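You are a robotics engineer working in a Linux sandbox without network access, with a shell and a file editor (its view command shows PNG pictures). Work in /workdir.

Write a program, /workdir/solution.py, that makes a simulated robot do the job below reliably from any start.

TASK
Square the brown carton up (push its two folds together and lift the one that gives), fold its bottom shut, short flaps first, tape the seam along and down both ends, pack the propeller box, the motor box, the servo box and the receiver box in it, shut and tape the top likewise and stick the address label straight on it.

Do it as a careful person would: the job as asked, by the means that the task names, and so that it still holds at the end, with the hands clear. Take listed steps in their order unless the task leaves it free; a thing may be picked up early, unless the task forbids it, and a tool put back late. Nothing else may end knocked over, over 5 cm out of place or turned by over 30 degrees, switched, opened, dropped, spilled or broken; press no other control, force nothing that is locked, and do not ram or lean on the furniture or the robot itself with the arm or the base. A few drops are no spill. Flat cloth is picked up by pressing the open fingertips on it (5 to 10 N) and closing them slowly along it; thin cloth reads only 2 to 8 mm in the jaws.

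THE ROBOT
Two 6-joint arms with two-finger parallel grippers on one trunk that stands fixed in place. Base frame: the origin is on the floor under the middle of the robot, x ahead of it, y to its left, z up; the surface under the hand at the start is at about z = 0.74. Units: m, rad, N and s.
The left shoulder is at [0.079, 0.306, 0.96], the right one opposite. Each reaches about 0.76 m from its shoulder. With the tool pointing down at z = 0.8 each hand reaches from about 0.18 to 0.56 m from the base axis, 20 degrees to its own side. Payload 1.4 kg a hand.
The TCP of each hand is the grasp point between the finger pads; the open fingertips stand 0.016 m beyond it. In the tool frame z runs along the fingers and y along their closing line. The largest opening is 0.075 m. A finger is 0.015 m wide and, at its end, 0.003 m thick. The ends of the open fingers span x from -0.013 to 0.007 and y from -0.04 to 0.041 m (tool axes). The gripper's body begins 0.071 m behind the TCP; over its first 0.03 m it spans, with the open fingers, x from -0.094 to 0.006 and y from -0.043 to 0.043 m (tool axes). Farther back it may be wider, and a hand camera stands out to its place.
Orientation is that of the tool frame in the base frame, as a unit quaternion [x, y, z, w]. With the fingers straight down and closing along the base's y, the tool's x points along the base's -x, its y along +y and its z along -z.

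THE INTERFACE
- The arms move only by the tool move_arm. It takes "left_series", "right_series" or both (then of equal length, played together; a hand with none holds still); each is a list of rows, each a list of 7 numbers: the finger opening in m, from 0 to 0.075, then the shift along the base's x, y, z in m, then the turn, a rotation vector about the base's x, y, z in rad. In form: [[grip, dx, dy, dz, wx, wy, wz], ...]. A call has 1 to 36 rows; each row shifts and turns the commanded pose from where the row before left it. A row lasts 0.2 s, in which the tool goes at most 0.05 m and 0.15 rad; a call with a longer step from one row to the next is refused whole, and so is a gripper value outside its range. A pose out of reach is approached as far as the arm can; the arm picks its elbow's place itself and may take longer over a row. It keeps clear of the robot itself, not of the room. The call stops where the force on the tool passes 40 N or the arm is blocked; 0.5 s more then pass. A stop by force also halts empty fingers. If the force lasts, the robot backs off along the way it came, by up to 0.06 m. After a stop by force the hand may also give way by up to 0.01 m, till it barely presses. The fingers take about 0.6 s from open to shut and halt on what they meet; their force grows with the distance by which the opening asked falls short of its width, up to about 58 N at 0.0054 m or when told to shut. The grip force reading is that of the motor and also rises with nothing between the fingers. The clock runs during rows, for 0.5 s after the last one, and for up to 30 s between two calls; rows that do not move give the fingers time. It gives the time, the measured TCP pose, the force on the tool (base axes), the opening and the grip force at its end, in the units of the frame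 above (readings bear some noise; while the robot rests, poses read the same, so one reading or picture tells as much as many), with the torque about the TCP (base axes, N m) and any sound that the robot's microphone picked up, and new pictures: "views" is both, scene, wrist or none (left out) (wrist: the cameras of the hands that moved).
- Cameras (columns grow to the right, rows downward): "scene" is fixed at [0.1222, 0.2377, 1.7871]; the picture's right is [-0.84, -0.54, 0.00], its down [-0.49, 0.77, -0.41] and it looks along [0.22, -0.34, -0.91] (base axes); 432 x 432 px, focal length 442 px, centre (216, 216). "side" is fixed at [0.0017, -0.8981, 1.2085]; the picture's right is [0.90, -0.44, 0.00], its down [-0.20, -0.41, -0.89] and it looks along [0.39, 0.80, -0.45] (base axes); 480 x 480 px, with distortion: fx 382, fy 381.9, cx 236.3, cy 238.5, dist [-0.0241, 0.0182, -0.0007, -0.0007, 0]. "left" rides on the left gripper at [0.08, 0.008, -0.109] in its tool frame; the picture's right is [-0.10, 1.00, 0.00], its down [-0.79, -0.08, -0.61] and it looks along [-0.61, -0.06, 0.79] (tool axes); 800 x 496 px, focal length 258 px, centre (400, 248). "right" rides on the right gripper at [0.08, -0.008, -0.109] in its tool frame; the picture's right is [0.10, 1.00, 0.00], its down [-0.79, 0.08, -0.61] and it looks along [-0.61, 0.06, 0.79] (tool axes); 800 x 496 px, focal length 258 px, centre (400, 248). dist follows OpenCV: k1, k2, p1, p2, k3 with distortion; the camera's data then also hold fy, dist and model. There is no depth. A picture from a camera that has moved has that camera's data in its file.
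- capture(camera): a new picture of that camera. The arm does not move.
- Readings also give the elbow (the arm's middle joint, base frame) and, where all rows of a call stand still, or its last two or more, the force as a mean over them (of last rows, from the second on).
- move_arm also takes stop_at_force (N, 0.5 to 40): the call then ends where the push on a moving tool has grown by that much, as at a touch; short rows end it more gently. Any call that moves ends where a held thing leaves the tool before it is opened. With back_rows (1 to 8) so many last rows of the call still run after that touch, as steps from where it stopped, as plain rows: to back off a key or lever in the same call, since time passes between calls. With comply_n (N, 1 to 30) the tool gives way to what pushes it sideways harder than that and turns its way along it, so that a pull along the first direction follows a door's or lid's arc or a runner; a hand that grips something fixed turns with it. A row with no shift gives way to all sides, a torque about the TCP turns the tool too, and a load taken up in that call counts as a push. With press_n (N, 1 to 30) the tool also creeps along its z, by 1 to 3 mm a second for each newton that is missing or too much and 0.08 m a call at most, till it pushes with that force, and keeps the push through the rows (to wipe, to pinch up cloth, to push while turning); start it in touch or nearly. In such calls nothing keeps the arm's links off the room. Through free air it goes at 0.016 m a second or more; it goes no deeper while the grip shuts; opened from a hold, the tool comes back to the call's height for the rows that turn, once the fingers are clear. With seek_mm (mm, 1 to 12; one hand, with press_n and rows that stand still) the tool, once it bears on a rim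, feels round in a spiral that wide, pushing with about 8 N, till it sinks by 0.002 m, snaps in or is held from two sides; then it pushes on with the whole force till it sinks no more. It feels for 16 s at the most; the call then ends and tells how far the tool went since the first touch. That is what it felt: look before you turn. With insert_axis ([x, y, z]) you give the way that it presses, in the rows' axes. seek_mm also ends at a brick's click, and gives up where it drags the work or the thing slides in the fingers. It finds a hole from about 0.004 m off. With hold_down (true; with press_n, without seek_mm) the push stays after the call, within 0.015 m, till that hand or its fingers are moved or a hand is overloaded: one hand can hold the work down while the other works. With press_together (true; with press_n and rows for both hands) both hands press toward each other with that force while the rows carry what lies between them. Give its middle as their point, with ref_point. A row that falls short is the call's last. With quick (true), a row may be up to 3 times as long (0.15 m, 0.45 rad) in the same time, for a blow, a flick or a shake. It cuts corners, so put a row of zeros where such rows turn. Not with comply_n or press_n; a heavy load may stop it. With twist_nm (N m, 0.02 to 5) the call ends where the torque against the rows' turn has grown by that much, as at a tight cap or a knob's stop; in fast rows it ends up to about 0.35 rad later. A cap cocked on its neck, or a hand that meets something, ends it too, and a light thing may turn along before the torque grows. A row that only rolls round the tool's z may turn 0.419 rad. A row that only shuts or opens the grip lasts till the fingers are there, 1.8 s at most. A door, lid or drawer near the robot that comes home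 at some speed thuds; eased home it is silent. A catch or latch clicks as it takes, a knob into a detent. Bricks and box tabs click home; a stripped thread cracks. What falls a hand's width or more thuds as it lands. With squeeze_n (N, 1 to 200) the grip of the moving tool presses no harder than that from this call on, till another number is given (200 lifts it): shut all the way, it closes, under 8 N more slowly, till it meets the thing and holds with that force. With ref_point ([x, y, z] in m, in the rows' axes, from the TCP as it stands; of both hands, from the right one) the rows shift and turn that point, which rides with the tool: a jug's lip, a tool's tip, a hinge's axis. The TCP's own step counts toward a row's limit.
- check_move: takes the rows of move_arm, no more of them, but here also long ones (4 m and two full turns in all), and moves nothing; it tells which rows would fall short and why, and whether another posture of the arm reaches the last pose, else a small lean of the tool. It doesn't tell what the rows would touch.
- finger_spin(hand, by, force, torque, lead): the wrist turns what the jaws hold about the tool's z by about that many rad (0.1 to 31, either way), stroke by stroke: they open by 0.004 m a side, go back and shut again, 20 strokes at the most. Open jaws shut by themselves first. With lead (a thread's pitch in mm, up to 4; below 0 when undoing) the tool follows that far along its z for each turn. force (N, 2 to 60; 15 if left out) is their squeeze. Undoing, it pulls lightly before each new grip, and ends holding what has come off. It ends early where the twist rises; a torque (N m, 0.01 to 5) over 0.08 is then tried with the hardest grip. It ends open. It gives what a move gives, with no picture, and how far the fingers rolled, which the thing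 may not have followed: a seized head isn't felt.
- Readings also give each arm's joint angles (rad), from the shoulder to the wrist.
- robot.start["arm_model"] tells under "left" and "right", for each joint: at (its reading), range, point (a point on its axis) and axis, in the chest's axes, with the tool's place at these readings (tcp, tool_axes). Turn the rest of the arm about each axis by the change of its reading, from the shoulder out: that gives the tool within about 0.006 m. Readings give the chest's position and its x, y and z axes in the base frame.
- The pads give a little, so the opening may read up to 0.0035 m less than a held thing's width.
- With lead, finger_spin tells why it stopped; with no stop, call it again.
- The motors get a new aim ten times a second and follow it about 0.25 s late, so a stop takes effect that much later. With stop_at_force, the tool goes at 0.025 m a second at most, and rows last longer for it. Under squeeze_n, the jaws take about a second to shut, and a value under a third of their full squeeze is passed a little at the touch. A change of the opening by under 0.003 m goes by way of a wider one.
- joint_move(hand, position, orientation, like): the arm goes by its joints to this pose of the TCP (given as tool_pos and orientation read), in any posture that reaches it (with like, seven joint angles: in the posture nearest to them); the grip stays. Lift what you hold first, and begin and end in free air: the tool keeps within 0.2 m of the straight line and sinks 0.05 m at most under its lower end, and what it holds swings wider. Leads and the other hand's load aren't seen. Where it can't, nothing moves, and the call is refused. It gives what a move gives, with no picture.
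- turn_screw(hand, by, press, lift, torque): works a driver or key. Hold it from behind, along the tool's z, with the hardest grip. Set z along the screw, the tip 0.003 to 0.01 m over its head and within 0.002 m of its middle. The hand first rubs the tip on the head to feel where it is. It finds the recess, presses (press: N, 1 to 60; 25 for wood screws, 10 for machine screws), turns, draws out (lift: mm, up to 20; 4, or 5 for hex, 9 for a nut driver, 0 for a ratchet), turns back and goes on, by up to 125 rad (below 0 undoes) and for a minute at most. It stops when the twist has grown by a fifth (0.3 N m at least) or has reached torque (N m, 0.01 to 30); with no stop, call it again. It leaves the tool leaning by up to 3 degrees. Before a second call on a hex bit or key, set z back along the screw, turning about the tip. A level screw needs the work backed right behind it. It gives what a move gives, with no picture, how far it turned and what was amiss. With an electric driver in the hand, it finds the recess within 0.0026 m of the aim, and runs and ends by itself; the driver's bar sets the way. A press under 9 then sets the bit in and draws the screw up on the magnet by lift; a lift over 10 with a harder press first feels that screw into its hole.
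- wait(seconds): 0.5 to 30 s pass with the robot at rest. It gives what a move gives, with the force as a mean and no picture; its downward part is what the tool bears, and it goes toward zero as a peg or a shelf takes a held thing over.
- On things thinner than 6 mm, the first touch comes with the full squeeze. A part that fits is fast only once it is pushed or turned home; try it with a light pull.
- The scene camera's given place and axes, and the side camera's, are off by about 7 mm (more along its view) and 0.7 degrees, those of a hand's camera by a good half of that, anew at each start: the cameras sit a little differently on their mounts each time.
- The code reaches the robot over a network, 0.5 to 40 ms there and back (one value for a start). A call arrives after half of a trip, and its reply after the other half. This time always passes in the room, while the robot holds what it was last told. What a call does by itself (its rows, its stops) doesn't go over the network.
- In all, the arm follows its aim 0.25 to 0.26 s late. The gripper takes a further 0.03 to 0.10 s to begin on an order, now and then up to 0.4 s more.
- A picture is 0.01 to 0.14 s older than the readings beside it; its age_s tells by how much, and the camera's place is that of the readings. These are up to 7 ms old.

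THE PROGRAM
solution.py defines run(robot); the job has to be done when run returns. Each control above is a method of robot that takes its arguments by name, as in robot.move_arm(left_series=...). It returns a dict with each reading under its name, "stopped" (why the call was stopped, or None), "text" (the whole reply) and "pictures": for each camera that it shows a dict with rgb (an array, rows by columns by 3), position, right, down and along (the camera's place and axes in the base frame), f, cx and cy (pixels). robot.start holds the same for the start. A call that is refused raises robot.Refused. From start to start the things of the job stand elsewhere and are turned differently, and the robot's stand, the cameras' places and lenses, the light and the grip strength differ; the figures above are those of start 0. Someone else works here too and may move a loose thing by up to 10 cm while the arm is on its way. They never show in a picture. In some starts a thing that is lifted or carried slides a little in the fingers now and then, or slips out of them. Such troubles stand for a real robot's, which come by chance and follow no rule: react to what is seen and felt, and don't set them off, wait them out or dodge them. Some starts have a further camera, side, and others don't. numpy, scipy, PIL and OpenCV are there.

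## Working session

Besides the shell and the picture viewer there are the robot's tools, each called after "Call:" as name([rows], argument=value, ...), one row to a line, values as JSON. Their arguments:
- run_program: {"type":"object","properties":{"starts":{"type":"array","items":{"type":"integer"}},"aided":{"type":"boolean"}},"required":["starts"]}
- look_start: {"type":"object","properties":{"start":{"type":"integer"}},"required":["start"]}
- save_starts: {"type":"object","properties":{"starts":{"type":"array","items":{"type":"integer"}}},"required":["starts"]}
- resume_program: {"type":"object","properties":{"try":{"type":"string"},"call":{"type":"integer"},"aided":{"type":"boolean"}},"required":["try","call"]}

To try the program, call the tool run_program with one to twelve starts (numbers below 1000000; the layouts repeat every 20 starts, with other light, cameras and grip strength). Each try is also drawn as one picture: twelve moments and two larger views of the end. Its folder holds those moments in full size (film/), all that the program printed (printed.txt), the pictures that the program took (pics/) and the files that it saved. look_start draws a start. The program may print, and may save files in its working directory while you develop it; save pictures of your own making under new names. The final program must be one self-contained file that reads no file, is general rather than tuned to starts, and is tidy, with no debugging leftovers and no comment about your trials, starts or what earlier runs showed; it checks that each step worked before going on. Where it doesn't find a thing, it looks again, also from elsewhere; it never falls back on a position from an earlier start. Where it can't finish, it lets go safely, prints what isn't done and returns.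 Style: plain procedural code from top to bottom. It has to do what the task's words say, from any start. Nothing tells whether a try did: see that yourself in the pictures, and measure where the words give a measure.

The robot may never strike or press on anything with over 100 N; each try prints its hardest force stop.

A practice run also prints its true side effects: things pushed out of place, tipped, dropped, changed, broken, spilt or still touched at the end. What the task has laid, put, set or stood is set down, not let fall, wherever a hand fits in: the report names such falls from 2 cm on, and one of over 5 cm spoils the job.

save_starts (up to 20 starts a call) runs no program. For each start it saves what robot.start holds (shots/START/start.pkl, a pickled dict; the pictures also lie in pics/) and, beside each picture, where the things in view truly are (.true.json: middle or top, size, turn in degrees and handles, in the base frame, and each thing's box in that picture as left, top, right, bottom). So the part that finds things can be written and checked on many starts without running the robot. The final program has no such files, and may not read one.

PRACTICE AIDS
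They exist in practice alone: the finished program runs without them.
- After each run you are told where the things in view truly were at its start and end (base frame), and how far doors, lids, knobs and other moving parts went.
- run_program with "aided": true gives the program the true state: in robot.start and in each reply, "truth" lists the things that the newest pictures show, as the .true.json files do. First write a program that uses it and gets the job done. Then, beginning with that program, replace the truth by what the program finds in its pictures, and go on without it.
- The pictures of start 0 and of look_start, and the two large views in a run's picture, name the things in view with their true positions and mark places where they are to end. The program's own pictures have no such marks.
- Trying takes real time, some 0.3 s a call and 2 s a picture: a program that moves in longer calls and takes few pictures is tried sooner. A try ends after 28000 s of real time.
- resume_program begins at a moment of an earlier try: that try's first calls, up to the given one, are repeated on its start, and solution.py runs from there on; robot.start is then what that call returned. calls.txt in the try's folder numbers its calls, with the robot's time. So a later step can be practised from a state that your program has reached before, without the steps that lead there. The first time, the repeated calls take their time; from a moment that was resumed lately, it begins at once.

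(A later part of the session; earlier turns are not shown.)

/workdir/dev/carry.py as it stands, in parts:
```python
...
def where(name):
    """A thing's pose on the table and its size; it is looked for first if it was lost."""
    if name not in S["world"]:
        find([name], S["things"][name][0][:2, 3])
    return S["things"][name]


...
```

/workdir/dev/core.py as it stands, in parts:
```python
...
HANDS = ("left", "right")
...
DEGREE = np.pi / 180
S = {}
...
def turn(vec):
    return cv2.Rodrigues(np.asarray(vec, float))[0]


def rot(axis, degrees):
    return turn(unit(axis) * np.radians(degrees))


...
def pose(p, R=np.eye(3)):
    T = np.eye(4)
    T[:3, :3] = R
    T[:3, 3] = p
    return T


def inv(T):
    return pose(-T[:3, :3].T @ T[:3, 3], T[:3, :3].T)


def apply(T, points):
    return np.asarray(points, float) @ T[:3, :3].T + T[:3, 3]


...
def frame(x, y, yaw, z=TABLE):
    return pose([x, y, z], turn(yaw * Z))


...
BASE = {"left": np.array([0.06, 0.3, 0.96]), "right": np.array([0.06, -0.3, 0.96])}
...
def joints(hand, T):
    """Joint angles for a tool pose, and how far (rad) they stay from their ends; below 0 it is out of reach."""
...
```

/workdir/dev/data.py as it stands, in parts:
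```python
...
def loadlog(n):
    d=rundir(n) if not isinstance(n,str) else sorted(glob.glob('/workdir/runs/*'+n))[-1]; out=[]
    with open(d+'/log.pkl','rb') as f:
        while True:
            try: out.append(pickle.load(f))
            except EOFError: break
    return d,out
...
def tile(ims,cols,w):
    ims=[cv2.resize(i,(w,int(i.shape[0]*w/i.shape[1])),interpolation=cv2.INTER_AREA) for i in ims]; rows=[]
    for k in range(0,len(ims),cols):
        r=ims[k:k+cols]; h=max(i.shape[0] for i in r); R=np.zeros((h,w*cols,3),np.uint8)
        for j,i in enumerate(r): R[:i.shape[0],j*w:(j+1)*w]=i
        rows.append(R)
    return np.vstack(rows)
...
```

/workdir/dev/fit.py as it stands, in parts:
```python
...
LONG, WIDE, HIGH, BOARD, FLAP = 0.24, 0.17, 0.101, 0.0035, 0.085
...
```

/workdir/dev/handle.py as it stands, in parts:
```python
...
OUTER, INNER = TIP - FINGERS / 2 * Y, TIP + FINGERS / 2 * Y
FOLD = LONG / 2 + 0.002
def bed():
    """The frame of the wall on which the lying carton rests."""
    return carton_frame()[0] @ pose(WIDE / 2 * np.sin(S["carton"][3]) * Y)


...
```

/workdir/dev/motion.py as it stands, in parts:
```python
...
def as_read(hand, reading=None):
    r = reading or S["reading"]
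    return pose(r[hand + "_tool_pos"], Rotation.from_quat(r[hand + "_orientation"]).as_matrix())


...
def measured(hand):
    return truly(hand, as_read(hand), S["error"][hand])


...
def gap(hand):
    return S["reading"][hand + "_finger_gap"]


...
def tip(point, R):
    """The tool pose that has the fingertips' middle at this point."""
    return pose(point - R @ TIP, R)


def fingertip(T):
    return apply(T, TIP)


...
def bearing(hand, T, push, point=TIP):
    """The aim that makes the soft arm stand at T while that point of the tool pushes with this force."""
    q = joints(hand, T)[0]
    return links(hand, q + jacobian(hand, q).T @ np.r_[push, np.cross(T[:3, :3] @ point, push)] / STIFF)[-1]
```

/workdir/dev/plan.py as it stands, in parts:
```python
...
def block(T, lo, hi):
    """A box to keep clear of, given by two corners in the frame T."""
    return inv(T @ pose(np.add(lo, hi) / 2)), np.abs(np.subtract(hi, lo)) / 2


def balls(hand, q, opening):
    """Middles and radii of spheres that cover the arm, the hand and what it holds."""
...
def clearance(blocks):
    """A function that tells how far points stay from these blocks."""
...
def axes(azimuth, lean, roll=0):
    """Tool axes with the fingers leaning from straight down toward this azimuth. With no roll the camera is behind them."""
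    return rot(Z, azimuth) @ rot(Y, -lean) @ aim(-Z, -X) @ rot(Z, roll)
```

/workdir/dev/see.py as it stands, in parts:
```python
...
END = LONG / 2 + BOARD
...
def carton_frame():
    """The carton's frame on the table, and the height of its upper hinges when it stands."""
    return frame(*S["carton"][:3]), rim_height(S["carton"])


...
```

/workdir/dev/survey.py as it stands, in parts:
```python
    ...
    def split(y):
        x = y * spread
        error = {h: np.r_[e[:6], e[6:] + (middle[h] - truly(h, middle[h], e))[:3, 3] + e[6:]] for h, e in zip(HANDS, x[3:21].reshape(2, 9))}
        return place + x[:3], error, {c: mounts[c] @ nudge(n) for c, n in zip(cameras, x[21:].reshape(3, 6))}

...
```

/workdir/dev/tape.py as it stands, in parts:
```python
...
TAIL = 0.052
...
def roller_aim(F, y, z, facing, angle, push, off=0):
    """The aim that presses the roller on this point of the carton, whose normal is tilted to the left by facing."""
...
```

```bash
cd /workdir/dev; for r in 068_start2 068_start11 068_start16; do grep -h "short by\|STOP" ../runs/$r/log.txt | cut -c1-260; done; ./G 068_start11 20 34; ./G 068_start16 135 160; python3 mont.py 068_start6 2 700 631_scene 632_side 2>&1 | tail -1; cat mont.py
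```

```text
#288 t=524 roll<tape_off R e=6,-5,1 a=5 F=-0,-4,0 g=21.7  !['row 2 (row 2: the arm would meet the other arm; short by 0.003 m and 0.0 rad)']
#333 t=613 roll<tape_off R e=9,-11,2 a=5 F=1,-4,-0 g=21.7  !['row 1 (row 1: the arm would meet the other arm; short by 0.004 m and 0.0 rad)']
#380 t=702 roll<tape_off R e=5,-26,1 a=7 F=4,-12,-0 g=21.7  !['row 1 (row 1: the arm would meet the other arm; short by 0.004 m and 0.0 rad)', '']
#27 t=58 travel<survey R e=85,-27,270 a=44 F=0,-0,1 g=74.8  !['row 11 (row 11: joint 6 at its end (1 is at the shoulder); short by 0.009 m and 0.035 rad)']
#18 t=32 travel<survey L e=-0,3,4 a=7 F=1,4,0 g=75.1  !["row 14 (row 14: the arm would meet the robot's body; short by 0.007 m and 0.087 rad)"]
#157 t=257 push_folds<open_up L e=-33,107,-38 a=27 F=1,4,5 g=0.0 R e=15,-64,-44 a=23 F=1,-5,3 g=44.7  STOP row 9 (left hand): the arm was blocked (hand on something outside)
#188 t=299 push_folds<open_up L e=-29,95,-35 a=25 F=0,3,1 g=0.1 R e=10,-62,-45 a=22 F=-0,-3,1 g=44.8  STOP row 9 (left hand): passed its limit at 40 N (the readings are from after the stop)
#220 t=344 push_folds<open_up L e=-26,106,-42 a=28 F=1,5,7 g=0.0 R e=9,-54,-39 a=19 F=1,-4,5 g=45.1  STOP row 9 (left hand): passed its limit at 40 N (the readings are from after the stop)
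#252 t=386 push_folds<open_up L e=-21,87,-35 a=23 F=2,4,3 g=0.0 R e=1,-42,-31 a=15 F=-0,-4,1 g=46.4  STOP row 9 (left hand): passed its limit at 40 N (the readings are from after the stop)
#257 t=390 travel<park L e=92,-405,-167 a=15 F=-1,1,1 g=14.9  STOP row 1 (right hand): the held thing left the tool
#298 t=452 push_folds<open_up L e=-19,99,-44 a=27 F=1,2,1 g=0.0 R e=5,-58,-42 a=21 F=0,-2,0 g=45.9  STOP row 9 (left hand): passed its limit at 42 N (the readings are from after the stop)
#20 t=41 travel<park L e=-2,3,3 a=1 F=1,2,2 g=75.0 
#21 t=44 travel<survey R e=-4,-4,0 a=1 F=-0,-0,1 g=74.8 
#23 t=49 travel<survey R e=1,2,1 a=1 F=2,1,2 g=74.8 
#25 t=52 travel<survey R e=-4,1,-1 a=1 F=-1,-2,-1 g=74.8 
#27 t=58 travel<survey R e=85,-27,270 a=44 F=0,-0,1 g=74.8  !['row 11 (row 11: joint 6 at its end (1 is at the shoulder); short by 0.009 m and 0.035 rad)']
Trouble: an arm fell short
  > TROUBLE an arm fell short @ play<travel<survey<look_round<attempt
  > show trouble yaw -107 tilt 0 
#30 t=59 back_off<<module> L e=0,-0,0 a=0 F=1,1,1 g=75.0 
#31 t=61 back_off<<module> L e=5,0,-2 a=1 F=-2,-1,-2 g=75.0 
#32 t=62 travel<park L e=-6,-5,-4 a=2 F=2,0,1 g=75.0 
#33 t=63 back_off<<module> R e=0,-0,0 a=0 F=1,0,-0 g=74.8 
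While backing off: the right hand cannot reach that far
Trouble: the right hand cannot reach that far
  > TROUBLE the right hand cannot reach that far @ require<play<go_both<survey<look_round<attempt
#135 t=226 drag<square_up L e=-0,1,-3 a=2 F=-0,-0,-2 g=0.0 R e=1,1,-1 a=0 F=-0,-0,-2 g=45.1 
#136 t=230 travel<see_carton L e=-3,3,-2 a=2 F=1,-0,1 g=0.0 
#137 t=233 travel<see_carton R e=5,2,1 a=3 F=1,1,2 g=45.1 
#140 t=237 travel<park L e=6,3,1 a=3 F=1,2,0 g=0.0 
#141 t=238 travel<park R e=1,1,3 a=2 F=-2,1,-2 g=45.1 
    guess 0.355 -0.231 yaw -2.2 sh 88 up [0 0 0 0] lo [0 0 0 0] L -> 0.352 -0.232 yaw -0.3 sh 87 up [-1 -2  0  0] lo [-2 -1  0 -1] L 0.95
  > carton 0.352 -0.232 yaw -0.3 sh 87 up [-1 -2  0  0] lo [-2 -1  0 -1] L share 0.95 | TRUE mid 0.351 -0.232 0.007 yaw -91 tilt 0 LW=2
  > room gun 0.0709
  > room propeller box 0.0635
  > room motor box 0.0373
  > room servo box 0.0535
  > room receiver box 0.1278
  > pitch [0, 0]
#143 t=243 travel<hover L e=-1,7,-0 a=3 F=-3,1,0 g=0.0 
#144 t=243 settle<hover L e=-1,6,-1 a=3 F=-1,1,0 g=0.0 
#145 t=245 travel<hover R e=-2,-1,5 a=2 F=-3,2,1 g=45.1 
#146 t=246 settle<hover R e=-1,0,4 a=1 F=-3,1,1 g=45.1 
  > bare 0
#148 t=247 lower<meet_folds L e=-1,5,2 a=1 F=-2,2,1 g=0.0 R e=-1,0,4 a=1 F=0,-0,2 g=45.1 
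#149 t=248 settle<meet_folds L e=1,3,3 a=1 F=-1,-0,1 g=0.0 
#150 t=248 settle<meet_folds L e=1,3,2 a=2 F=1,-1,0 g=0.0 R e=1,-1,1 a=1 F=2,-1,-0 g=45.1 
#151 t=250 lower<meet_folds L e=-2,3,7 a=2 F=-0,2,9 g=0.0 R e=1,0,11 a=0 F=2,-3,17 g=44.7 
  > table [-0.002  0.002]
#152 t=251 lower<meet_folds L e=-2,10,4 a=2 F=-2,6,7 g=0.0 R e=0,-3,-1 a=1 F=2,-4,-0 g=44.9 
#153 t=252 settle<meet_folds L e=-5,15,4 a=4 F=1,7,11 g=0.0 R e=0,-2,-2 a=1 F=2,-2,-2 g=44.9 
#154 t=253 settle<meet_folds L e=-7,19,5 a=4 F=-2,11,15 g=0.0 R e=1,-1,-2 a=1 F=2,-2,-2 g=44.9 
#155 t=253 settle<meet_folds L e=-9,22,5 a=5 F=-2,12,16 g=0.0 R e=2,-1,-2 a=1 F=2,-2,-2 g=44.9 
#156 t=254 push_folds<open_up L e=-13,36,2 a=8 F=-2,16,17 g=0.0 R e=3,-6,-4 a=3 F=2,-5,-2 g=45.5 
#157 t=257 push_folds<open_up L e=-33,107,-38 a=27 F=1,4,5 g=0.0 R e=15,-64,-44 a=23 F=1,-5,3 g=44.7  STOP row 9 (left hand): the arm was blocked (hand on something outside)
Trouble: stopped in row 9 (left hand): the arm was blocked (hand on something outside); the commanded pose is now the measured one
  > TROUBLE stopped in row 9 (left hand): the arm was blocked (hand on something outside); the commanded pose is now the measured one @ play<go_both<push_folds<open_up<square_up<attempt
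  > show trouble mid 0.350 -0.227 0.007 yaw -92 tilt 0 LW=2
#160 t=259 back_off<<module> L e=0,2,1 a=1 F=2,6,5 g=14.1 
(1400, 20)
"""mont.py RUN cols width item...  item = number[:x0,y0,x1,y1] ; wrist pictures are turned by 180 degrees"""
import sys,glob
from PIL import Image, ImageDraw
run=sorted(glob.glob(f"/workdir/runs/*{sys.argv[1]}"))[-1] if "start" in sys.argv[1] else sorted(glob.glob(f"/workdir/runs/{int(sys.argv[1]):03d}_*"))[0] if sys.argv[1].isdigit() else sorted(glob.glob("/workdir/runs/*"))[-1]
cols=int(sys.argv[2]); W=int(sys.argv[3]); ims=[]
items=sys.argv[4:]
if len(items)==1 and items[0].split(':')[0] in('scene','side','left','right','all'):
    cam,_,cr=items[0].partition(':')
    items=[f.split('/')[-1][:-4]+':'+cr for f in sorted(glob.glob(run+'/p[0-9]*.png')) if (cam=='all' or cam in f.split('/')[-1]) and 'p000' not in f]
for it in items:
    n,_,crop=it.partition(':')
    fs=sorted(glob.glob(f'{run}/p{int(n):03d}_*.png')) if n.isdigit() else sorted(glob.glob(f'{run}/pics/{n}*.png')+glob.glob(f'{run}/{n}*.png'))
    for f in fs:
        im=Image.open(f).convert('RGB')
        if im.width==800: im=im.rotate(180)
        if crop: im=im.crop([int(v) for v in crop.split(',')])
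        im=im.resize((W,int(im.height*W/im.width)),Image.LANCZOS)
        ImageDraw.Draw(im).text((3,3),f.split('/')[-1][:-4],fill=(255,255,0)); ims.append(im)
ims=ims or [Image.new("RGB",(W,20))]
rows=[ims[i:i+cols] for i in range(0,len(ims),cols)]
M=Image.new('RGB',(W*cols,sum(max(i.height for i in r) for r in rows))); y=0
for r in rows:
    for k,i in enumerate(r): M.paste(i,(k*W,y))
    y+=max(i.height for i in r)
M.save('/workdir/tmp/m.png'); print(M.size)
```

```bash
cd /workdir/dev; ls ../runs/068_start16/ | grep -E "p1[45]"; python3 mont.py 068_start16 3 520 147 158 159; cp ../tmp/m.png ../tmp/m1.png; ls ../runs/068_start16/film
```

```text
p142_scene.png
p147_scene.png
p158_scene.png
p159_side.png
(1560, 520)
00_0s.png
01_32s.png
02_56s.png
03_100s.png
04_141s.png
05_173s.png
06_237s.png
07_272s.png
08_334s.png
09_406s.png
10_442s.png
11_463s.png
```

View /workdir/tmp/m1.png

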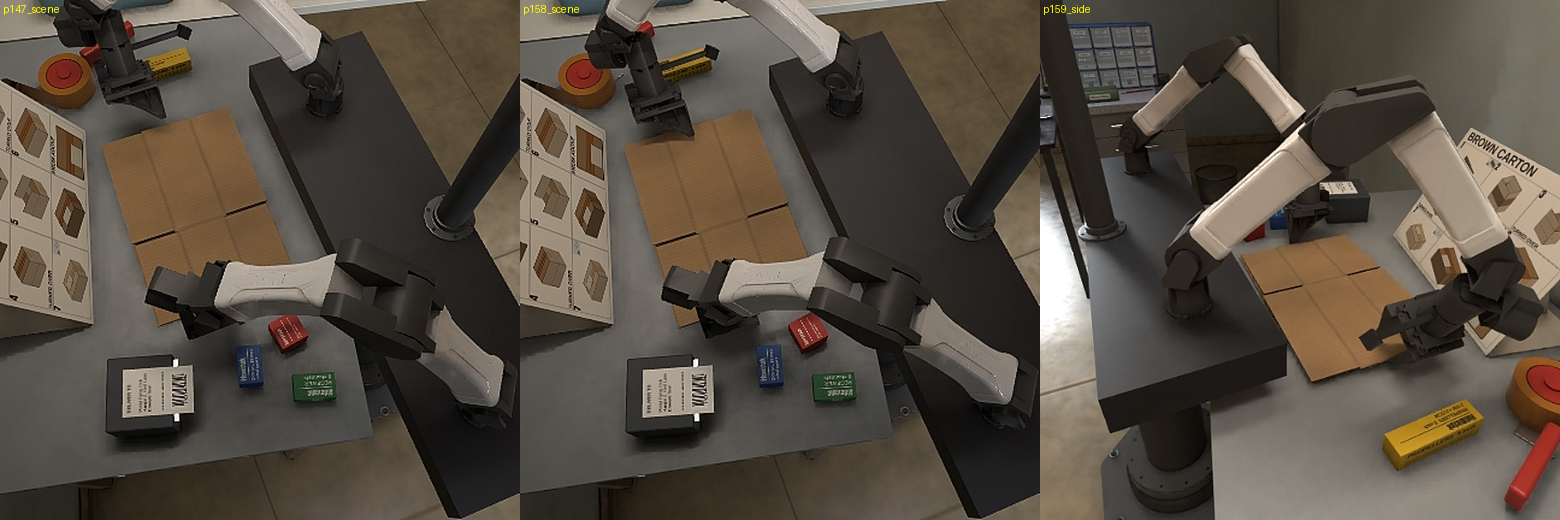

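```bash
cd /workdir/dev; cat > t_fold.py <<'E'
import sys
from data import *
from main import *
np.set_printoptions(precision=1,suppress=True,linewidth=200)
run=sys.argv[1]; d,L=loadlog(run); lines={int(l.split()[0][1:]):l for l in open(d+'/log.txt') if l.startswith('#')}
for k,name,kw,e,st in L:
    if name=='move_arm' and int(sys.argv[2])<=k<=int(sys.argv[3]) and ('fold' in lines[k] or 'drag' in lines[k]):
        S.update(st); S['reading']=e
        if 'meet' in lines[k] or 'B' not in dir(): B=bed()
        Lh,Rh=measured('left'),measured('right')
        print(k,lines[k].split()[2][:18].ljust(18),'L',(apply(inv(B),fingertip(Lh))-FOLD*Y)*1e3,'lean %.0f'%np.degrees(np.arcsin((inv(B)@Lh)[1,2])),np.array(e['left_force']),' R',(apply(inv(B)@Rh,OUTER)+(FOLD+WIDE)*Y)*1e3,np.array(e['right_force']))
E
python3 t_fold.py 068_start16 110 160; echo; python3 t_fold.py 068_start16 180 190; echo; python3 t_fold.py 068_start6 85 102; echo;  python3 t_fold.py 068_start2 60 130
```

```text
126 lower<meet_folds   L [ 0.3 14.  14.8] lean -15 [-2.2  1.3  0.6]  R [ -0.7 -10.1  14. ] [-0.4  0.1  1.9]
127 settle<meet_folds  L [ 1.3 11.9 14.1] lean -16 [-2.3  1.4  1.1]  R [  0.3 -11.5  13.1] [ 0.7 -0.2  1.5]
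128 lower<meet_folds   L [-0.  10.6  0. ] lean -16 [ 1.9  2.8 10.5]  R [-1.8 -9.   1.5] [ 2.2 -7.3 26.3]
129 lower<meet_folds   L [1.2 3.3 1.4] lean -16 [-2.3  1.4  1.8]  R [-0.4 -9.1  3.9] [ 0.9 -6.9  9.6]
130 settle<meet_folds  L [0.7 2.  1.2] lean -16 [ 5.  -0.3  4.7]  R [-0.7 -8.6  3.8] [-0.2 -8.1 11.9]
131 settle<meet_folds  L [0.6 2.2 0.8] lean -16 [3.8 0.4 7. ]  R [ 0.5 -6.7  3.9] [-0.1 -6.7  7.5]
132 settle<meet_folds  L [0.4 2.3 0.8] lean -16 [ 4.  -0.4  7. ]  R [ 0.6 -5.7  4.1] [ 0.3 -7.8  8.5]
133 push_folds<drag    L [ 1.3 -1.6  1.4] lean -16 [ 3.2 12.4  6.2]  R [-2.6 11.8  4.3] [  0.5 -13.2   3.1]
134 push_folds<drag    L [90.5  3.5 -0.1] lean -16 [ 3.5 -0.7  5.6]  R [98.  10.   3.9] [-3.1 -2.2  1.4]
135 drag<square_up     L [97.7 16.5 46.7] lean -17 [-0.1 -0.5 -1.9]  R [99.7 -7.6 49.1] [-0.2 -0.5 -2.1]
148 lower<meet_folds   L [ 0.   9.7 16.4] lean -16 [-2.2  1.6  1.3]  R [  1.6 -11.4  13.9] [ 0.1 -0.4  2.3]
149 settle<meet_folds  L [ 1.2 10.2 14.9] lean -16 [-0.9 -0.1  1.2]  R [  2.5 -11.8  12.7] [-2.5  1.6  1.4]
150 settle<meet_folds  L [ 0.  11.8 13.2] lean -16 [ 0.8 -0.7  0.5]  R [  1.3 -12.2  12.7] [ 2.1 -1.2 -0.5]
151 lower<meet_folds   L [-2.8 11.3 -2.3] lean -17 [-0.2  2.4  9.4]  R [  1.3 -11.4   1.6] [ 1.9 -3.3 16.9]
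152 lower<meet_folds   L [-2.9 10.1 -1.6] lean -15 [-2.   6.2  7.4]  R [ 0.7 -6.7  4.5] [ 1.9 -3.5 -0.2]
153 settle<meet_folds  L [-2.8  9.4 -1.6] lean -15 [ 1.3  7.2 11.3]  R [ 0.7 -3.1  6. ] [ 2.5 -2.3 -1.8]
154 settle<meet_folds  L [-3.   9.  -2.1] lean -14 [-1.7 10.7 14.8]  R [ 1.2 -3.5  7.4] [ 2.3 -1.9 -1.5]
155 settle<meet_folds  L [-3.   8.8 -2.2] lean -13 [-1.7 11.6 16.2]  R [ 1.3 -3.6  7.9] [ 2.3 -1.5 -2.1]
156 push_folds<open_up L [-2.3  3.5 -2.2] lean -12 [-2.1 16.  16.6]  R [-2.6 10.5 11. ] [ 1.7 -4.6 -1.5]
157 push_folds<open_up L [-1.7  2.2 -0.3] lean -12 [0.9 4.1 5.1]  R [-6. 10. 12.] [ 0.9 -5.4  3.3]

180 lower<meet_folds   L [ 0.8 12.1 16.3] lean -16 [-0.4  0.8  1.3]  R [-2.7 -9.2 17.3] [-0.7  0.7  2.2]
181 settle<meet_folds  L [ 0.8 11.1 14. ] lean -17 [0.  0.6 1.8]  R [ -0.5 -11.8  13.3] [-1.9  1.1  1.1]
182 lower<meet_folds   L [-1.6 10.4 -2.5] lean -17 [ 0.   3.9 11.7]  R [-0.9 -9.7  1.7] [ 1.2 -4.9 18.7]
183 lower<meet_folds   L [-1.9  9.5 -1.6] lean -16 [-1.8  7.2  8.8]  R [-0.2 -5.6  6.9] [ 2.5 -1.9 -0.1]
184 settle<meet_folds  L [-2.   8.8 -2.1] lean -15 [-1.3  8.4 13.2]  R [ 0.9 -4.3  8.9] [ 2.6 -2.5 -2.6]
185 settle<meet_folds  L [-2.2  8.5 -2.6] lean -14 [-0.4 10.9 14.6]  R [-1.1 -3.4  9.9] [ 2.3 -2.6 -1.8]
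186 settle<meet_folds  L [-2.1  8.4 -2.6] lean -14 [-1.1 11.5 15.1]  R [-0.8 -3.4  9.7] [-0.9  0.2 -0.5]
187 push_folds<open_up L [-2.1  6.8 -2.7] lean -12 [-0.5 16.3 21.2]  R [-3.9 13.2 12. ] [ 2.6 -2.3 -1. ]
188 push_folds<open_up L [-0.4  2.5  0.4] lean -13 [0.5 2.7 0.6]  R [-7.7  8.5 10.3] [-0.3 -2.8  0.9]

91 lower<meet_folds   L [-1.  13.1 14.5] lean -16 [-1.   0.   1.1]  R [  1.9 -11.6  15. ] [-0.4  0.9  0.9]
92 settle<meet_folds  L [ 0.3 13.1 14.5] lean -16 [-0.3 -0.5  0.9]  R [  0.4 -11.4  12.6] [ 0.2 -1.3  0.2]
93 lower<meet_folds   L [-1.4 12.  -1.1] lean -17 [-3.2  2.5  9.6]  R [  1.  -10.8  -0.9] [-1.2 -3.9 13.2]
94 lower<meet_folds   L [-1.8  9.4 -0. ] lean -16 [-5.6  5.1  4.6]  R [ 0.3 -5.   1.6] [ 1.6 -0.7 -0.5]
95 settle<meet_folds  L [-2.1  8.8 -0.1] lean -15 [-4.3  6.1  8. ]  R [-0.  -3.6  3.1] [ 3.3 -1.8 -1.7]
96 settle<meet_folds  L [-2.2  8.4 -0.4] lean -15 [-4.6  6.8 10. ]  R [ 1.1 -4.4  4.6] [ 1.6 -1.5 -2.4]
97 settle<meet_folds  L [-2.4  8.1 -0.8] lean -14 [-4.5  9.6 11.3]  R [ 0.2 -4.2  6. ] [ 2.8 -2.2 -1.7]
98 push_folds<open_up L [-3.1  5.9 -0.9] lean -13 [-1.4 13.7 16.7]  R [-1.7 11.1  9.1] [ 3.2 -2.5 -1.2]
99 push_folds<open_up L [-3.8 -1.9  0.7] lean -13 [-2.6 34.  15.5]  R [-6.5 18.3 11.2] [ -0.6 -23.1   0.3]
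100 push_folds<open_up L [-3.8 -1.9  0.7] lean -13 [-1.8 34.1 14.6]  R [-6.4 18.6 22.1] [ -2.3 -19.6  -1.4]
101 push_folds<open_up L [-2.8  5.8  0.5] lean -14 [ 4.4 10.5 10.2]  R [-0.9 31.4 90.2] [-0.2 -5.9 -1. ]
102 push_folds<open_up L [-2.5  7.6 -0. ] lean -21 [ 5.4  7.7 12.5]  R [  0.3  93.1 150.3] [ 0.2 -2.4 -0.8]

127 lower<meet_folds   L [ 1.8 11.4 16. ] lean -15 [-0.6  0.5  1. ]  R [  0.7 -11.8  14.6] [-1.  -0.3  1.1]
128 settle<meet_folds  L [ 0.7 12.5 14.2] lean -15 [0.3 0.8 1.3]  R [ -1.1 -11.4  13.7] [ 1.1  0.1 -1.5]
129 lower<meet_folds   L [-1.9 11.4 -2.4] lean -16 [0.4 1.2 8.2]  R [ -0.2 -10.1  -0. ] [ 1.4 -7.9 17. ]
130 lower<meet_folds   L [-1.9  9.5 -1.8] lean -15 [1.2 5.1 8.6]  R [ 0.5 -4.5  4.1] [ 0.6 -0.2 -1.3]
```

```bash
cd /workdir/dev; cat > t_short2.py <<'E'
import sys
from data import *
from main import *
np.set_printoptions(precision=2,suppress=True,linewidth=200)
run,call=sys.argv[1],int(sys.argv[2]); d,L=loadlog(run)
i=[k for k,e in enumerate(L) if e[0]==call][0]; prev=[e for e in L[:i] if 'left_tool_pos' in e[3]][-1]
k,name,kw,e,st=L[i]; S.update(prev[4]); S['reading']=prev[3]
for h in HANDS:
    if h+'_series' in kw:
        T=prev[4]['sent'][h]
        print(h,'start read',np.array(prev[3][h+'_joint angles']),joints(h,as_read(h))[0])
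        for n,row in enumerate(kw[h+'_series']):
            T=pose(T[:3,3]+row[1:4],turn(row[4:])@T[:3,:3]); q,room=joints(h,T); P,r=balls(h,q,0.075)
            o=HANDS[h=='left']; C,sz=balls(o,joints(o,prev[4]['sent'][o])[0],gap(o)); D=np.linalg.norm(P[:,None]-C,axis=2)-sz-r[:,None]; 
            ds=clearance(S['world']['stand'])(P)-r
            upper=np.vstack([P[-3:],BASE[h],BASE[h]-0.06*Z]); du=np.linalg.norm(P[:-10,None]-upper,axis=2).min(1)-r[:-10]
            print(n+1,q,round(room,2),'stand %.0f (%d/%d)'%(ds.min()*1e3,ds.argmin(),len(P)),'other %.0f'%(D.min()*1e3),np.unravel_index(D.argmin(),D.shape),len(C),'self %.0f (%d)'%(du.min()*1e3,du.argmin()))
        print('end read',np.array(e[h+'_joint angles']),joints(h,as_read(h,e)))
E
python3 t_short2.py 068_start11 27; python3 t_short2.py 068_start16 18;  python3 t_short2.py 068_start6 630; python3 t_short2.py 068_start2 288; python3 - <<'E'
import pickle
s=pickle.load(open('/workdir/shots/0/start.pkl','rb'))
for j in s['arm_model']['right']['joints'] if 'joints' in s['arm_model']['right'] else s['arm_model']['right'].items(): print(j)
E
```

```text
right start read [ 1.02  0.64  0.    1.19  1.3   1.95 -1.89] [ 1.02  0.64  1.2   1.3  -0.38 -1.89]
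1 [ 1.08  0.54  1.24  1.31 -0.49 -1.89] 0.17 stand 132 (47/48) other 210 (np.int64(38), np.int64(43)) 48 self 230 (32)
2 [ 1.15  0.43  1.3   1.33 -0.57 -1.9 ] 0.16 stand 136 (47/48) other 189 (np.int64(38), np.int64(46)) 48 self 229 (32)
3 [ 1.21  0.32  1.35  1.34 -0.66 -1.92] 0.14 stand 125 (43/48) other 178 (np.int64(38), np.int64(44)) 48 self 228 (32)
4 [ 1.28  0.21  1.41  1.35 -0.74 -1.93] 0.13 stand 109 (42/48) other 174 (np.int64(38), np.int64(45)) 48 self 228 (32)
5 [ 1.34  0.1   1.46  1.37 -0.82 -1.94] 0.11 stand 93 (41/48) other 179 (np.int64(38), np.int64(45)) 48 self 226 (7)
6 [ 1.4  -0.    1.52  1.38 -0.9  -1.96] 0.1 stand 77 (40/48) other 195 (np.int64(38), np.int64(45)) 48 self 220 (7)
7 [ 1.47 -0.11  1.57  1.39 -0.99 -1.98] 0.08 stand 67 (40/48) other 219 (np.int64(38), np.int64(45)) 48 self 214 (7)
8 [ 1.53 -0.23  1.63  1.39 -1.07 -2.  ] 0.06 stand 52 (38/48) other 248 (np.int64(38), np.int64(45)) 48 self 210 (7)
9 [ 1.59 -0.34  1.68  1.39 -1.15 -2.03] 0.03 stand 41 (38/48) other 280 (np.int64(38), np.int64(45)) 48 self 206 (7)
10 [ 1.65 -0.46  1.74  1.38 -1.23 -2.08] -0.02 stand 50 (38/48) other 314 (np.int64(38), np.int64(45)) 48 self 203 (7)
11 [ 1.7  -0.58  1.81  1.33 -1.3  -2.15] -0.09 stand 73 (38/48) other 348 (np.int64(18), np.int64(45)) 48 self 203 (7)
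12 [ 1.75 -0.72  1.9   1.22 -1.38 -2.29] -0.23 stand 105 (38/48) other 373 (np.int64(18), np.int64(45)) 48 self 206 (7)
13 [ 1.79 -0.92  2.03  0.93 -1.43 -2.61] -0.55 stand 109 (47/48) other 397 (np.int64(18), np.int64(45)) 48 self 218 (7)
14 [ 1.83 -0.78  2.    1.22 -1.36 -2.29] -0.23 stand 110 (38/48) other 370 (np.int64(17), np.int64(45)) 48 self 196 (7)
15 [ 1.85 -0.7   2.02  1.31 -1.27 -2.14] -0.08 stand 84 (38/48) other 345 (np.int64(16), np.int64(45)) 48 self 180 (7)
16 [ 1.87 -0.64  2.07  1.33 -1.17 -2.06] -0.0 stand 65 (38/48) other 327 (np.int64(16), np.int64(45)) 48 self 165 (7)
17 [ 1.89 -0.58  2.12  1.33 -1.08 -2.01] 0.05 stand 50 (38/48) other 312 (np.int64(13), np.int64(46)) 48 self 152 (7)
18 [ 1.91 -0.52  2.17  1.32 -0.98 -1.97] 0.09 stand 38 (38/48) other 305 (np.int64(13), np.int64(46)) 48 self 140 (7)
19 [ 1.92 -0.47  2.23  1.31 -0.88 -1.94] 0.12 stand 30 (38/48) other 301 (np.int64(33), np.int64(45)) 48 self 130 (7)
20 [ 1.94 -0.42  2.29  1.28 -0.78 -1.91] 0.15 stand 26 (38/48) other 293 (np.int64(33), np.int64(45)) 48 self 122 (7)
21 [ 1.95 -0.37  2.34  1.26 -0.69 -1.88] 0.18 stand 24 (38/48) other 288 (np.int64(33), np.int64(46)) 48 self 106 (7)
end read [ 1.7  -0.51  0.    1.77  1.38  2.84 -2.08] (array([ 1.7 , -0.51,  1.77,  1.39, -1.27, -2.07]), np.float64(-0.008855905801568031))
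left start read [ 1.58 -0.13  0.    2.4  -0.17  2.26 -1.13] [-1.59 -0.13  2.4  -0.17  0.69  1.13]
1 [-1.59 -0.06  2.32 -0.09  0.75  1.16] 0.73 stand 35 (38/48) other 166 (np.int64(7), np.int64(47)) 48 self 210 (33)
2 [-1.59  0.01  2.23  0.01  0.76  1.22] 0.77 stand 31 (40/48) other 148 (np.int64(7), np.int64(47)) 48 self 221 (33)
3 [-1.59  0.08  2.14  0.1   0.78  1.28] 0.75 stand 29 (40/48) other 132 (np.int64(7), np.int64(47)) 48 self 231 (33)
4 [-1.59  0.15  2.06  0.19  0.8   1.34] 0.72 stand 28 (40/48) other 119 (np.int64(7), np.int64(47)) 48 self 236 (33)
5 [-1.59  0.22  1.97  0.29  0.82  1.4 ] 0.66 stand 27 (40/48) other 108 (np.int64(7), np.int64(47)) 48 self 243 (33)
6 [-1.59  0.29  1.88  0.38  0.84  1.46] 0.6 stand 27 (40/48) other 100 (np.int64(7), np.int64(47)) 48 self 248 (33)
7 [-1.59  0.36  1.79  0.47  0.86  1.52] 0.54 stand 27 (41/48) other 96 (np.int64(7), np.int64(47)) 48 self 249 (33)
8 [-1.59  0.43  1.71  0.57  0.88  1.57] 0.48 stand 26 (41/48) other 93 (np.int64(38), np.int64(47)) 48 self 251 (33)
9 [-1.59  0.5   1.62  0.66  0.89  1.63] 0.43 stand 26 (41/48) other 77 (np.int64(38), np.int64(47)) 48 self 255 (33)
10 [-1.59  0.57  1.53  0.75  0.91  1.69] 0.37 stand 26 (42/48) other 63 (np.int64(38), np.int64(47)) 48 self 261 (33)
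11 [-1.6   0.64  1.44  0.85  0.93  1.75] 0.31 stand 25 (42/48) other 51 (np.int64(38), np.int64(47)) 48 self 260 (32)
12 [-1.6   0.71  1.35  0.94  0.95  1.81] 0.25 stand 25 (42/48) other 42 (np.int64(38), np.int64(47)) 48 self 254 (32)
13 [-1.6   0.78  1.27  1.03  0.97  1.87] 0.19 stand 25 (43/48) other 36 (np.int64(38), np.int64(47)) 48 self 249 (32)
14 [-1.6   0.85  1.18  1.13  0.99  1.93] 0.13 stand 24 (43/48) other 33 (np.int64(38), np.int64(47)) 48 self 243 (32)
end read [ 1.6   0.8   0.    1.23  1.06  2.53 -1.87] (array([-1.6 ,  0.8 ,  1.23,  1.06,  0.96,  1.87]), np.float64(0.1916371020801162))
right start read [ 1.37  0.29  0.    2.22 -0.78  2.63 -0.74] [ 1.37  0.29  2.22 -0.77 -1.06 -0.74]
1 [ 1.39  0.3   2.19 -0.78 -1.07 -0.67] 0.47 stand 61 (33/63) other -9 (np.int64(48), np.int64(44)) 48 self 257 (33)
2 [ 1.4   0.32  2.17 -0.77 -1.08 -0.67] 0.45 stand 61 (33/63) other -7 (np.int64(48), np.int64(44)) 48 self 259 (33)
3 [ 1.41  0.33  2.14 -0.75 -1.09 -0.67] 0.44 stand 60 (33/63) other -4 (np.int64(48), np.int64(44)) 48 self 260 (33)
end read [ 1.4   0.31  0.    2.17 -0.75  2.65 -0.73] (array([ 1.4 ,  0.31,  2.17, -0.75, -1.08, -0.73]), np.float64(0.45235810682909916))
right start read [ 1.53  0.3   0.    1.98 -0.55  2.69 -0.96] [ 1.54  0.3   1.98 -0.55 -1.12 -0.96]
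1 [ 1.55  0.31  1.96 -0.55 -1.13 -0.87] 0.41 stand 39 (56/63) other -4 (np.int64(48), np.int64(46)) 48 self 250 (33)
2 [ 1.56  0.32  1.95 -0.54 -1.14 -0.87] 0.4 stand 37 (56/63) other -8 (np.int64(48), np.int64(46)) 48 self 250 (33)
end read [ 1.54  0.31  0.    1.96 -0.55  2.7  -0.96] (array([ 1.55,  0.31,  1.96, -0.55, -1.13, -0.96]), np.float64(0.4092443761246565))
('at', [0.13038, 0.0363, 0.0, 1.87326, 1.22697, 1.56294, 0.12374])
('range', [[-2.58309, 3.01942], [-1.53589, 2.05949], [0.0, 0.0], [0.03491, 3.05433], [-1.53589, 1.53589], [0.03491, 3.10669], [-2.05949, 2.05949]])
('point', [[0.06, -0.3, -0.0409], [0.0798, -0.2974, 0.0], [0.0798, -0.2974, 0.0], [0.0893, -0.2961, 0.2638], [0.3382, -0.2635, 0.239], [0.3777, -0.2583, 0.1652], [0.3387, -0.2632, 0.1297]])
('axis', [[0.0, 0.0, 1.0], [-0.13, 0.9915, 0.0], [0.0, 0.0, 0.0], [-0.13, 0.9915, 0.0], [-0.13, 0.9915, 0.0], [-0.9915, -0.13, -0.005], [0.004, 0.0084, -1.0]])
('slides', [False, False, False, False, False, False, False])
('tcp', [0.2952, -0.2624, -0.0015])
('tool_axes', [[-1.0, -0.0066, -0.004], [-0.0067, 0.9999, 0.0084], [0.004, 0.0084, -1.0]])
```

```bash
cd /workdir/dev; cat > t_hold2.py <<'E'
import sys,pickle,itertools
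from data import *
from main import *
np.set_printoptions(precision=3,suppress=True,linewidth=200)
d,L=loadlog('068_start6'); S.update([e for e in L if e[0]==629][0][4]); S['reading']=[e for e in L if e[0]==629][0][3]; S['lead']=np.zeros(3)
cases=[]
for place,lx in (((0.39,-0.15,30),0.585),((0.39,-0.115,36),0.585),((0.405,-0.16,24),0.7),((0.38,-0.165,33),0.58)):
  for top in (HIGH+FLAP,HIGH+BOARD):
    F=frame(*place[:2],place[2]*DEGREE); up,low=top+BOARD,26 if top>0.15 else 34
    steps=[(0.08,up,0,low,8),(0.11,up,0,low,8),(END+0.016,up,0,low,7),(END,up-0.024,90,low,0,0.004),(END,up-0.028,90,low,8),(END,up-TAIL,90,low,8)]
    P=[balls('right',joints('right',roller_aim(F,*s))[0],0.022) for s in steps]
    leaf=clearance([block(frame(lx,-0.15,-13*DEGREE)@pose(0*X,rot(Y,30)),(-0.005,-0.3,0),(0.2,0.3,0.305))])
    cases.append((F,top,np.vstack([p for p,r in P]),np.concatenate([r for p,r in P]),leaf))
own=np.tile((np.arange(63)<37)|(np.arange(63)>=52),6)
def score(x,y,az,lean,roll,verbose=False):
    out=[]
    for F,top,P,R,leaf in cases:
        row=[]
        for height,push in ((0.06,0),(0,0),(0,18)):
            q,room=joints('left',bearing("left", F @ tip([x,y, top + BOARD + 0.004 + height], axes(az,lean,roll)), push * (0.15 * F[:3, 1] - Z)))
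            C,r=balls('left',q,0); D=np.linalg.norm(C[:,None]-P,axis=2)-r[:,None]-R
            body=(apply(inv(F),C)[:,2]-r-top-BOARD)[[k for k in range(37) if k not in (0,1,12,13)]].min() if not push and not height else 1
            row.append([D[:,own].min(),D[:,~own].min(),room,(leaf(C)-r).min(),body,1.536-abs(q[4])])
        out.append(np.min(row,0))
    if verbose: print(np.array(out))
    return np.min(out,0)
print(score(0.05,0.035,-120,45,-35,True))
res=[]
for p in itertools.product((0.045,0.06),(0.0,0.035,0.07),range(-180,-89,15),(15,25,35,45,55),(-90,-60,-35,0,40)):
    s=score(*p); res.append((min(s[0]-0.015,s[1]-0.005,(s[2]-0.08)/5,s[3]-0.01,s[4],(s[5]-0.2)/5),p,s))
res.sort(key=lambda r:-r[0])
for r in res[:14]: print(round(r[0],3),r[1],r[2])
E
python3 t_hold2.py
```

```text
[[-0.003 -0.002  0.36   0.226  0.018  0.939]
 [ 0.024  0.013  0.873  0.19   0.018  0.939]
 [ 0.014 -0.006  0.709  0.244  0.018  0.97 ]
 [ 0.042  0.014  0.97   0.208  0.018  0.97 ]
 [-0.034 -0.053 -0.06   0.295  0.018  0.882]
 [-0.001 -0.008  0.337  0.259  0.018  0.882]
 [ 0.027  0.011  0.498  0.232  0.018  0.992]
 [ 0.045  0.015  0.973  0.196  0.018  0.992]]
[-0.034 -0.053 -0.06   0.19   0.018  0.882]
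-0.014 (0.045, 0.07, -120, 55, -35) [ 0.001 -0.008  0.65   0.213 -0.007  0.713]
-0.015 (0.06, 0.07, -120, 55, -35) [ 0.    -0.01   0.52   0.203 -0.007  0.699]
-0.017 (0.06, 0.07, -135, 55, 40) [-0.002 -0.01   0.099  0.145 -0.003  0.599]
-0.019 (0.06, 0.07, -120, 55, -60) [-0.001 -0.014  0.466  0.18   0.011  0.686]
-0.021 (0.045, 0.07, -120, 55, 0) [-0.001 -0.011  0.731  0.222 -0.021  0.731]
-0.021 (0.06, 0.07, -120, 55, 0) [ 0.001 -0.006  0.715  0.212 -0.021  0.715]
-0.021 (0.06, 0.07, -105, 55, -35) [ 0.003 -0.016  0.877  0.214 -0.007  0.877]
-0.021 (0.06, 0.07, -120, 45, 0) [-0.006 -0.006  0.334  0.213  0.008  0.873]
-0.022 (0.06, 0.07, -105, 55, 0) [-0.001 -0.017  0.838  0.214 -0.021  0.908]
-0.022 (0.06, 0.07, -105, 45, -35) [-0.002 -0.017  0.622  0.214  0.018  1.002]
-0.022 (0.06, 0.07, -105, 45, 0) [-0.002 -0.017  0.735  0.214  0.008  1.028]
-0.022 (0.06, 0.035, -105, 55, -35) [-0.007 -0.017  0.791  0.193 -0.007  0.905]
-0.024 (0.045, 0.07, -120, 55, -60) [-0.    -0.019  0.603  0.19   0.011  0.699]
-0.024 (0.045, 0.035, -120, 55, 0) [-0.009 -0.018  0.538  0.201 -0.021  0.753]
```

```bash
cd /workdir/dev; cat > t_arms.py <<'E'
import sys
from data import *
from main import *
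np.set_printoptions(precision=3,suppress=True,linewidth=200)
for run in sys.argv[1:]:
  d,L=loadlog(run); lines={int(l.split()[0][1:]):l for l in open(d+'/log.txt') if l.startswith('#')}; prev=None
  for k,name,kw,e,st in L:
    if name=='move_arm':
        if 'tape_off' in lines[k] and 'right_series' in kw:
            S.update(st); S['reading']=e
            C,r=balls('left',joints('left',st['sent']['left'])[0],0); P,R=balls('right',joints('right',st['sent']['right'])[0],0.022); D=np.linalg.norm(C[:,None]-P,axis=2)-r[:,None]-R
            own=(np.arange(63)<37)|(np.arange(63)>=52); Do=np.where(own,D,1); Dl=np.where(own,1,D)
            if D.min()<0.015: print(run,k,'own %.0f'%(Do.min()*1e3),[int(v) for v in np.unravel_index(Do.argmin(),D.shape)],'load %.0f'%(Dl.min()*1e3),[int(v) for v in np.unravel_index(Dl.argmin(),D.shape)],'SHORT' if 'short by' in lines[k] else '',S['carton'][:3],round(carton_frame()[1],2))
E
python3 t_arms.py 067_start2 068_start2 068_start6
```

```text
067_start2 309 own 24 [46, 7] load 9 [46, 48]  [ 0.375 -0.155  0.569] 0.19
067_start2 310 own 34 [46, 19] load 15 [46, 48]  [ 0.375 -0.155  0.569] 0.19
067_start2 400 own 50 [44, 19] load 15 [14, 43]  [ 0.383 -0.169  0.6  ] 0.19
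068_start2 287 own 1 [46, 7] load 0 [46, 48]  [ 0.387 -0.113  0.565] 0.19
068_start2 288 own -3 [46, 7] load -8 [46, 48] SHORT [ 0.387 -0.113  0.565] 0.19
068_start2 331 own 12 [46, 7] load -3 [33, 41]  [ 0.397 -0.094  0.661] 0.19
068_start2 332 own 2 [46, 7] load -14 [46, 48]  [ 0.397 -0.094  0.661] 0.19
068_start2 333 own 1 [46, 7] load -21 [46, 48] SHORT [ 0.397 -0.094  0.661] 0.19
068_start2 375 own 22 [46, 7] load 9 [33, 41]  [ 0.398 -0.093  0.66 ] 0.19
068_start2 376 own 9 [46, 7] load -6 [46, 48]  [ 0.398 -0.093  0.66 ] 0.19
068_start2 377 own 7 [46, 7] load -14 [46, 48]  [ 0.398 -0.093  0.66 ] 0.19
068_start2 378 own 2 [46, 7] load -22 [46, 48]  [ 0.398 -0.093  0.66 ] 0.19
068_start2 379 own -2 [46, 7] load -30 [46, 48]  [ 0.398 -0.093  0.66 ] 0.19
068_start2 380 own -9 [46, 7] load -39 [46, 48] SHORT [ 0.398 -0.093  0.66 ] 0.19
068_start6 247 own 29 [45, 19] load -3 [44, 48]  [ 0.401 -0.15   0.542] 0.19
068_start6 248 own 18 [46, 7] load -11 [45, 48]  [ 0.401 -0.15   0.542] 0.19
068_start6 249 own 14 [46, 7] load -4 [46, 48]  [ 0.401 -0.15   0.542] 0.19
068_start6 255 own 23 [46, 19] load 11 [46, 48]  [ 0.401 -0.15   0.542] 0.19
068_start6 629 own 16 [44, 19] load -10 [44, 48]  [ 0.4   -0.15   0.425] 0.1
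068_start6 630 own 7 [46, 7] load -4 [44, 48] SHORT [ 0.4   -0.15   0.425] 0.1
068_start6 674 own 32 [45, 19] load 8 [44, 48]  [ 0.405 -0.139  0.509] 0.1
068_start6 675 own 15 [46, 7] load 9 [45, 48]  [ 0.405 -0.139  0.509] 0.1
068_start6 676 own 9 [46, 7] load 8 [45, 48] SHORT [ 0.405 -0.139  0.509] 0.1
068_start6 719 own 11 [46, 7] load 13 [46, 48]  [ 0.403 -0.12   0.533] 0.1
068_start6 720 own 7 [46, 7] load 5 [46, 48]  [ 0.403 -0.12   0.533] 0.1
068_start6 721 own 4 [46, 7] load -3 [46, 48]  [ 0.403 -0.12   0.533] 0.1
068_start6 722 own 1 [46, 7] load -11 [46, 48]  [ 0.403 -0.12   0.533] 0.1
068_start6 723 own -2 [46, 7] load -18 [46, 48] SHORT [ 0.403 -0.12   0.533] 0.1
```

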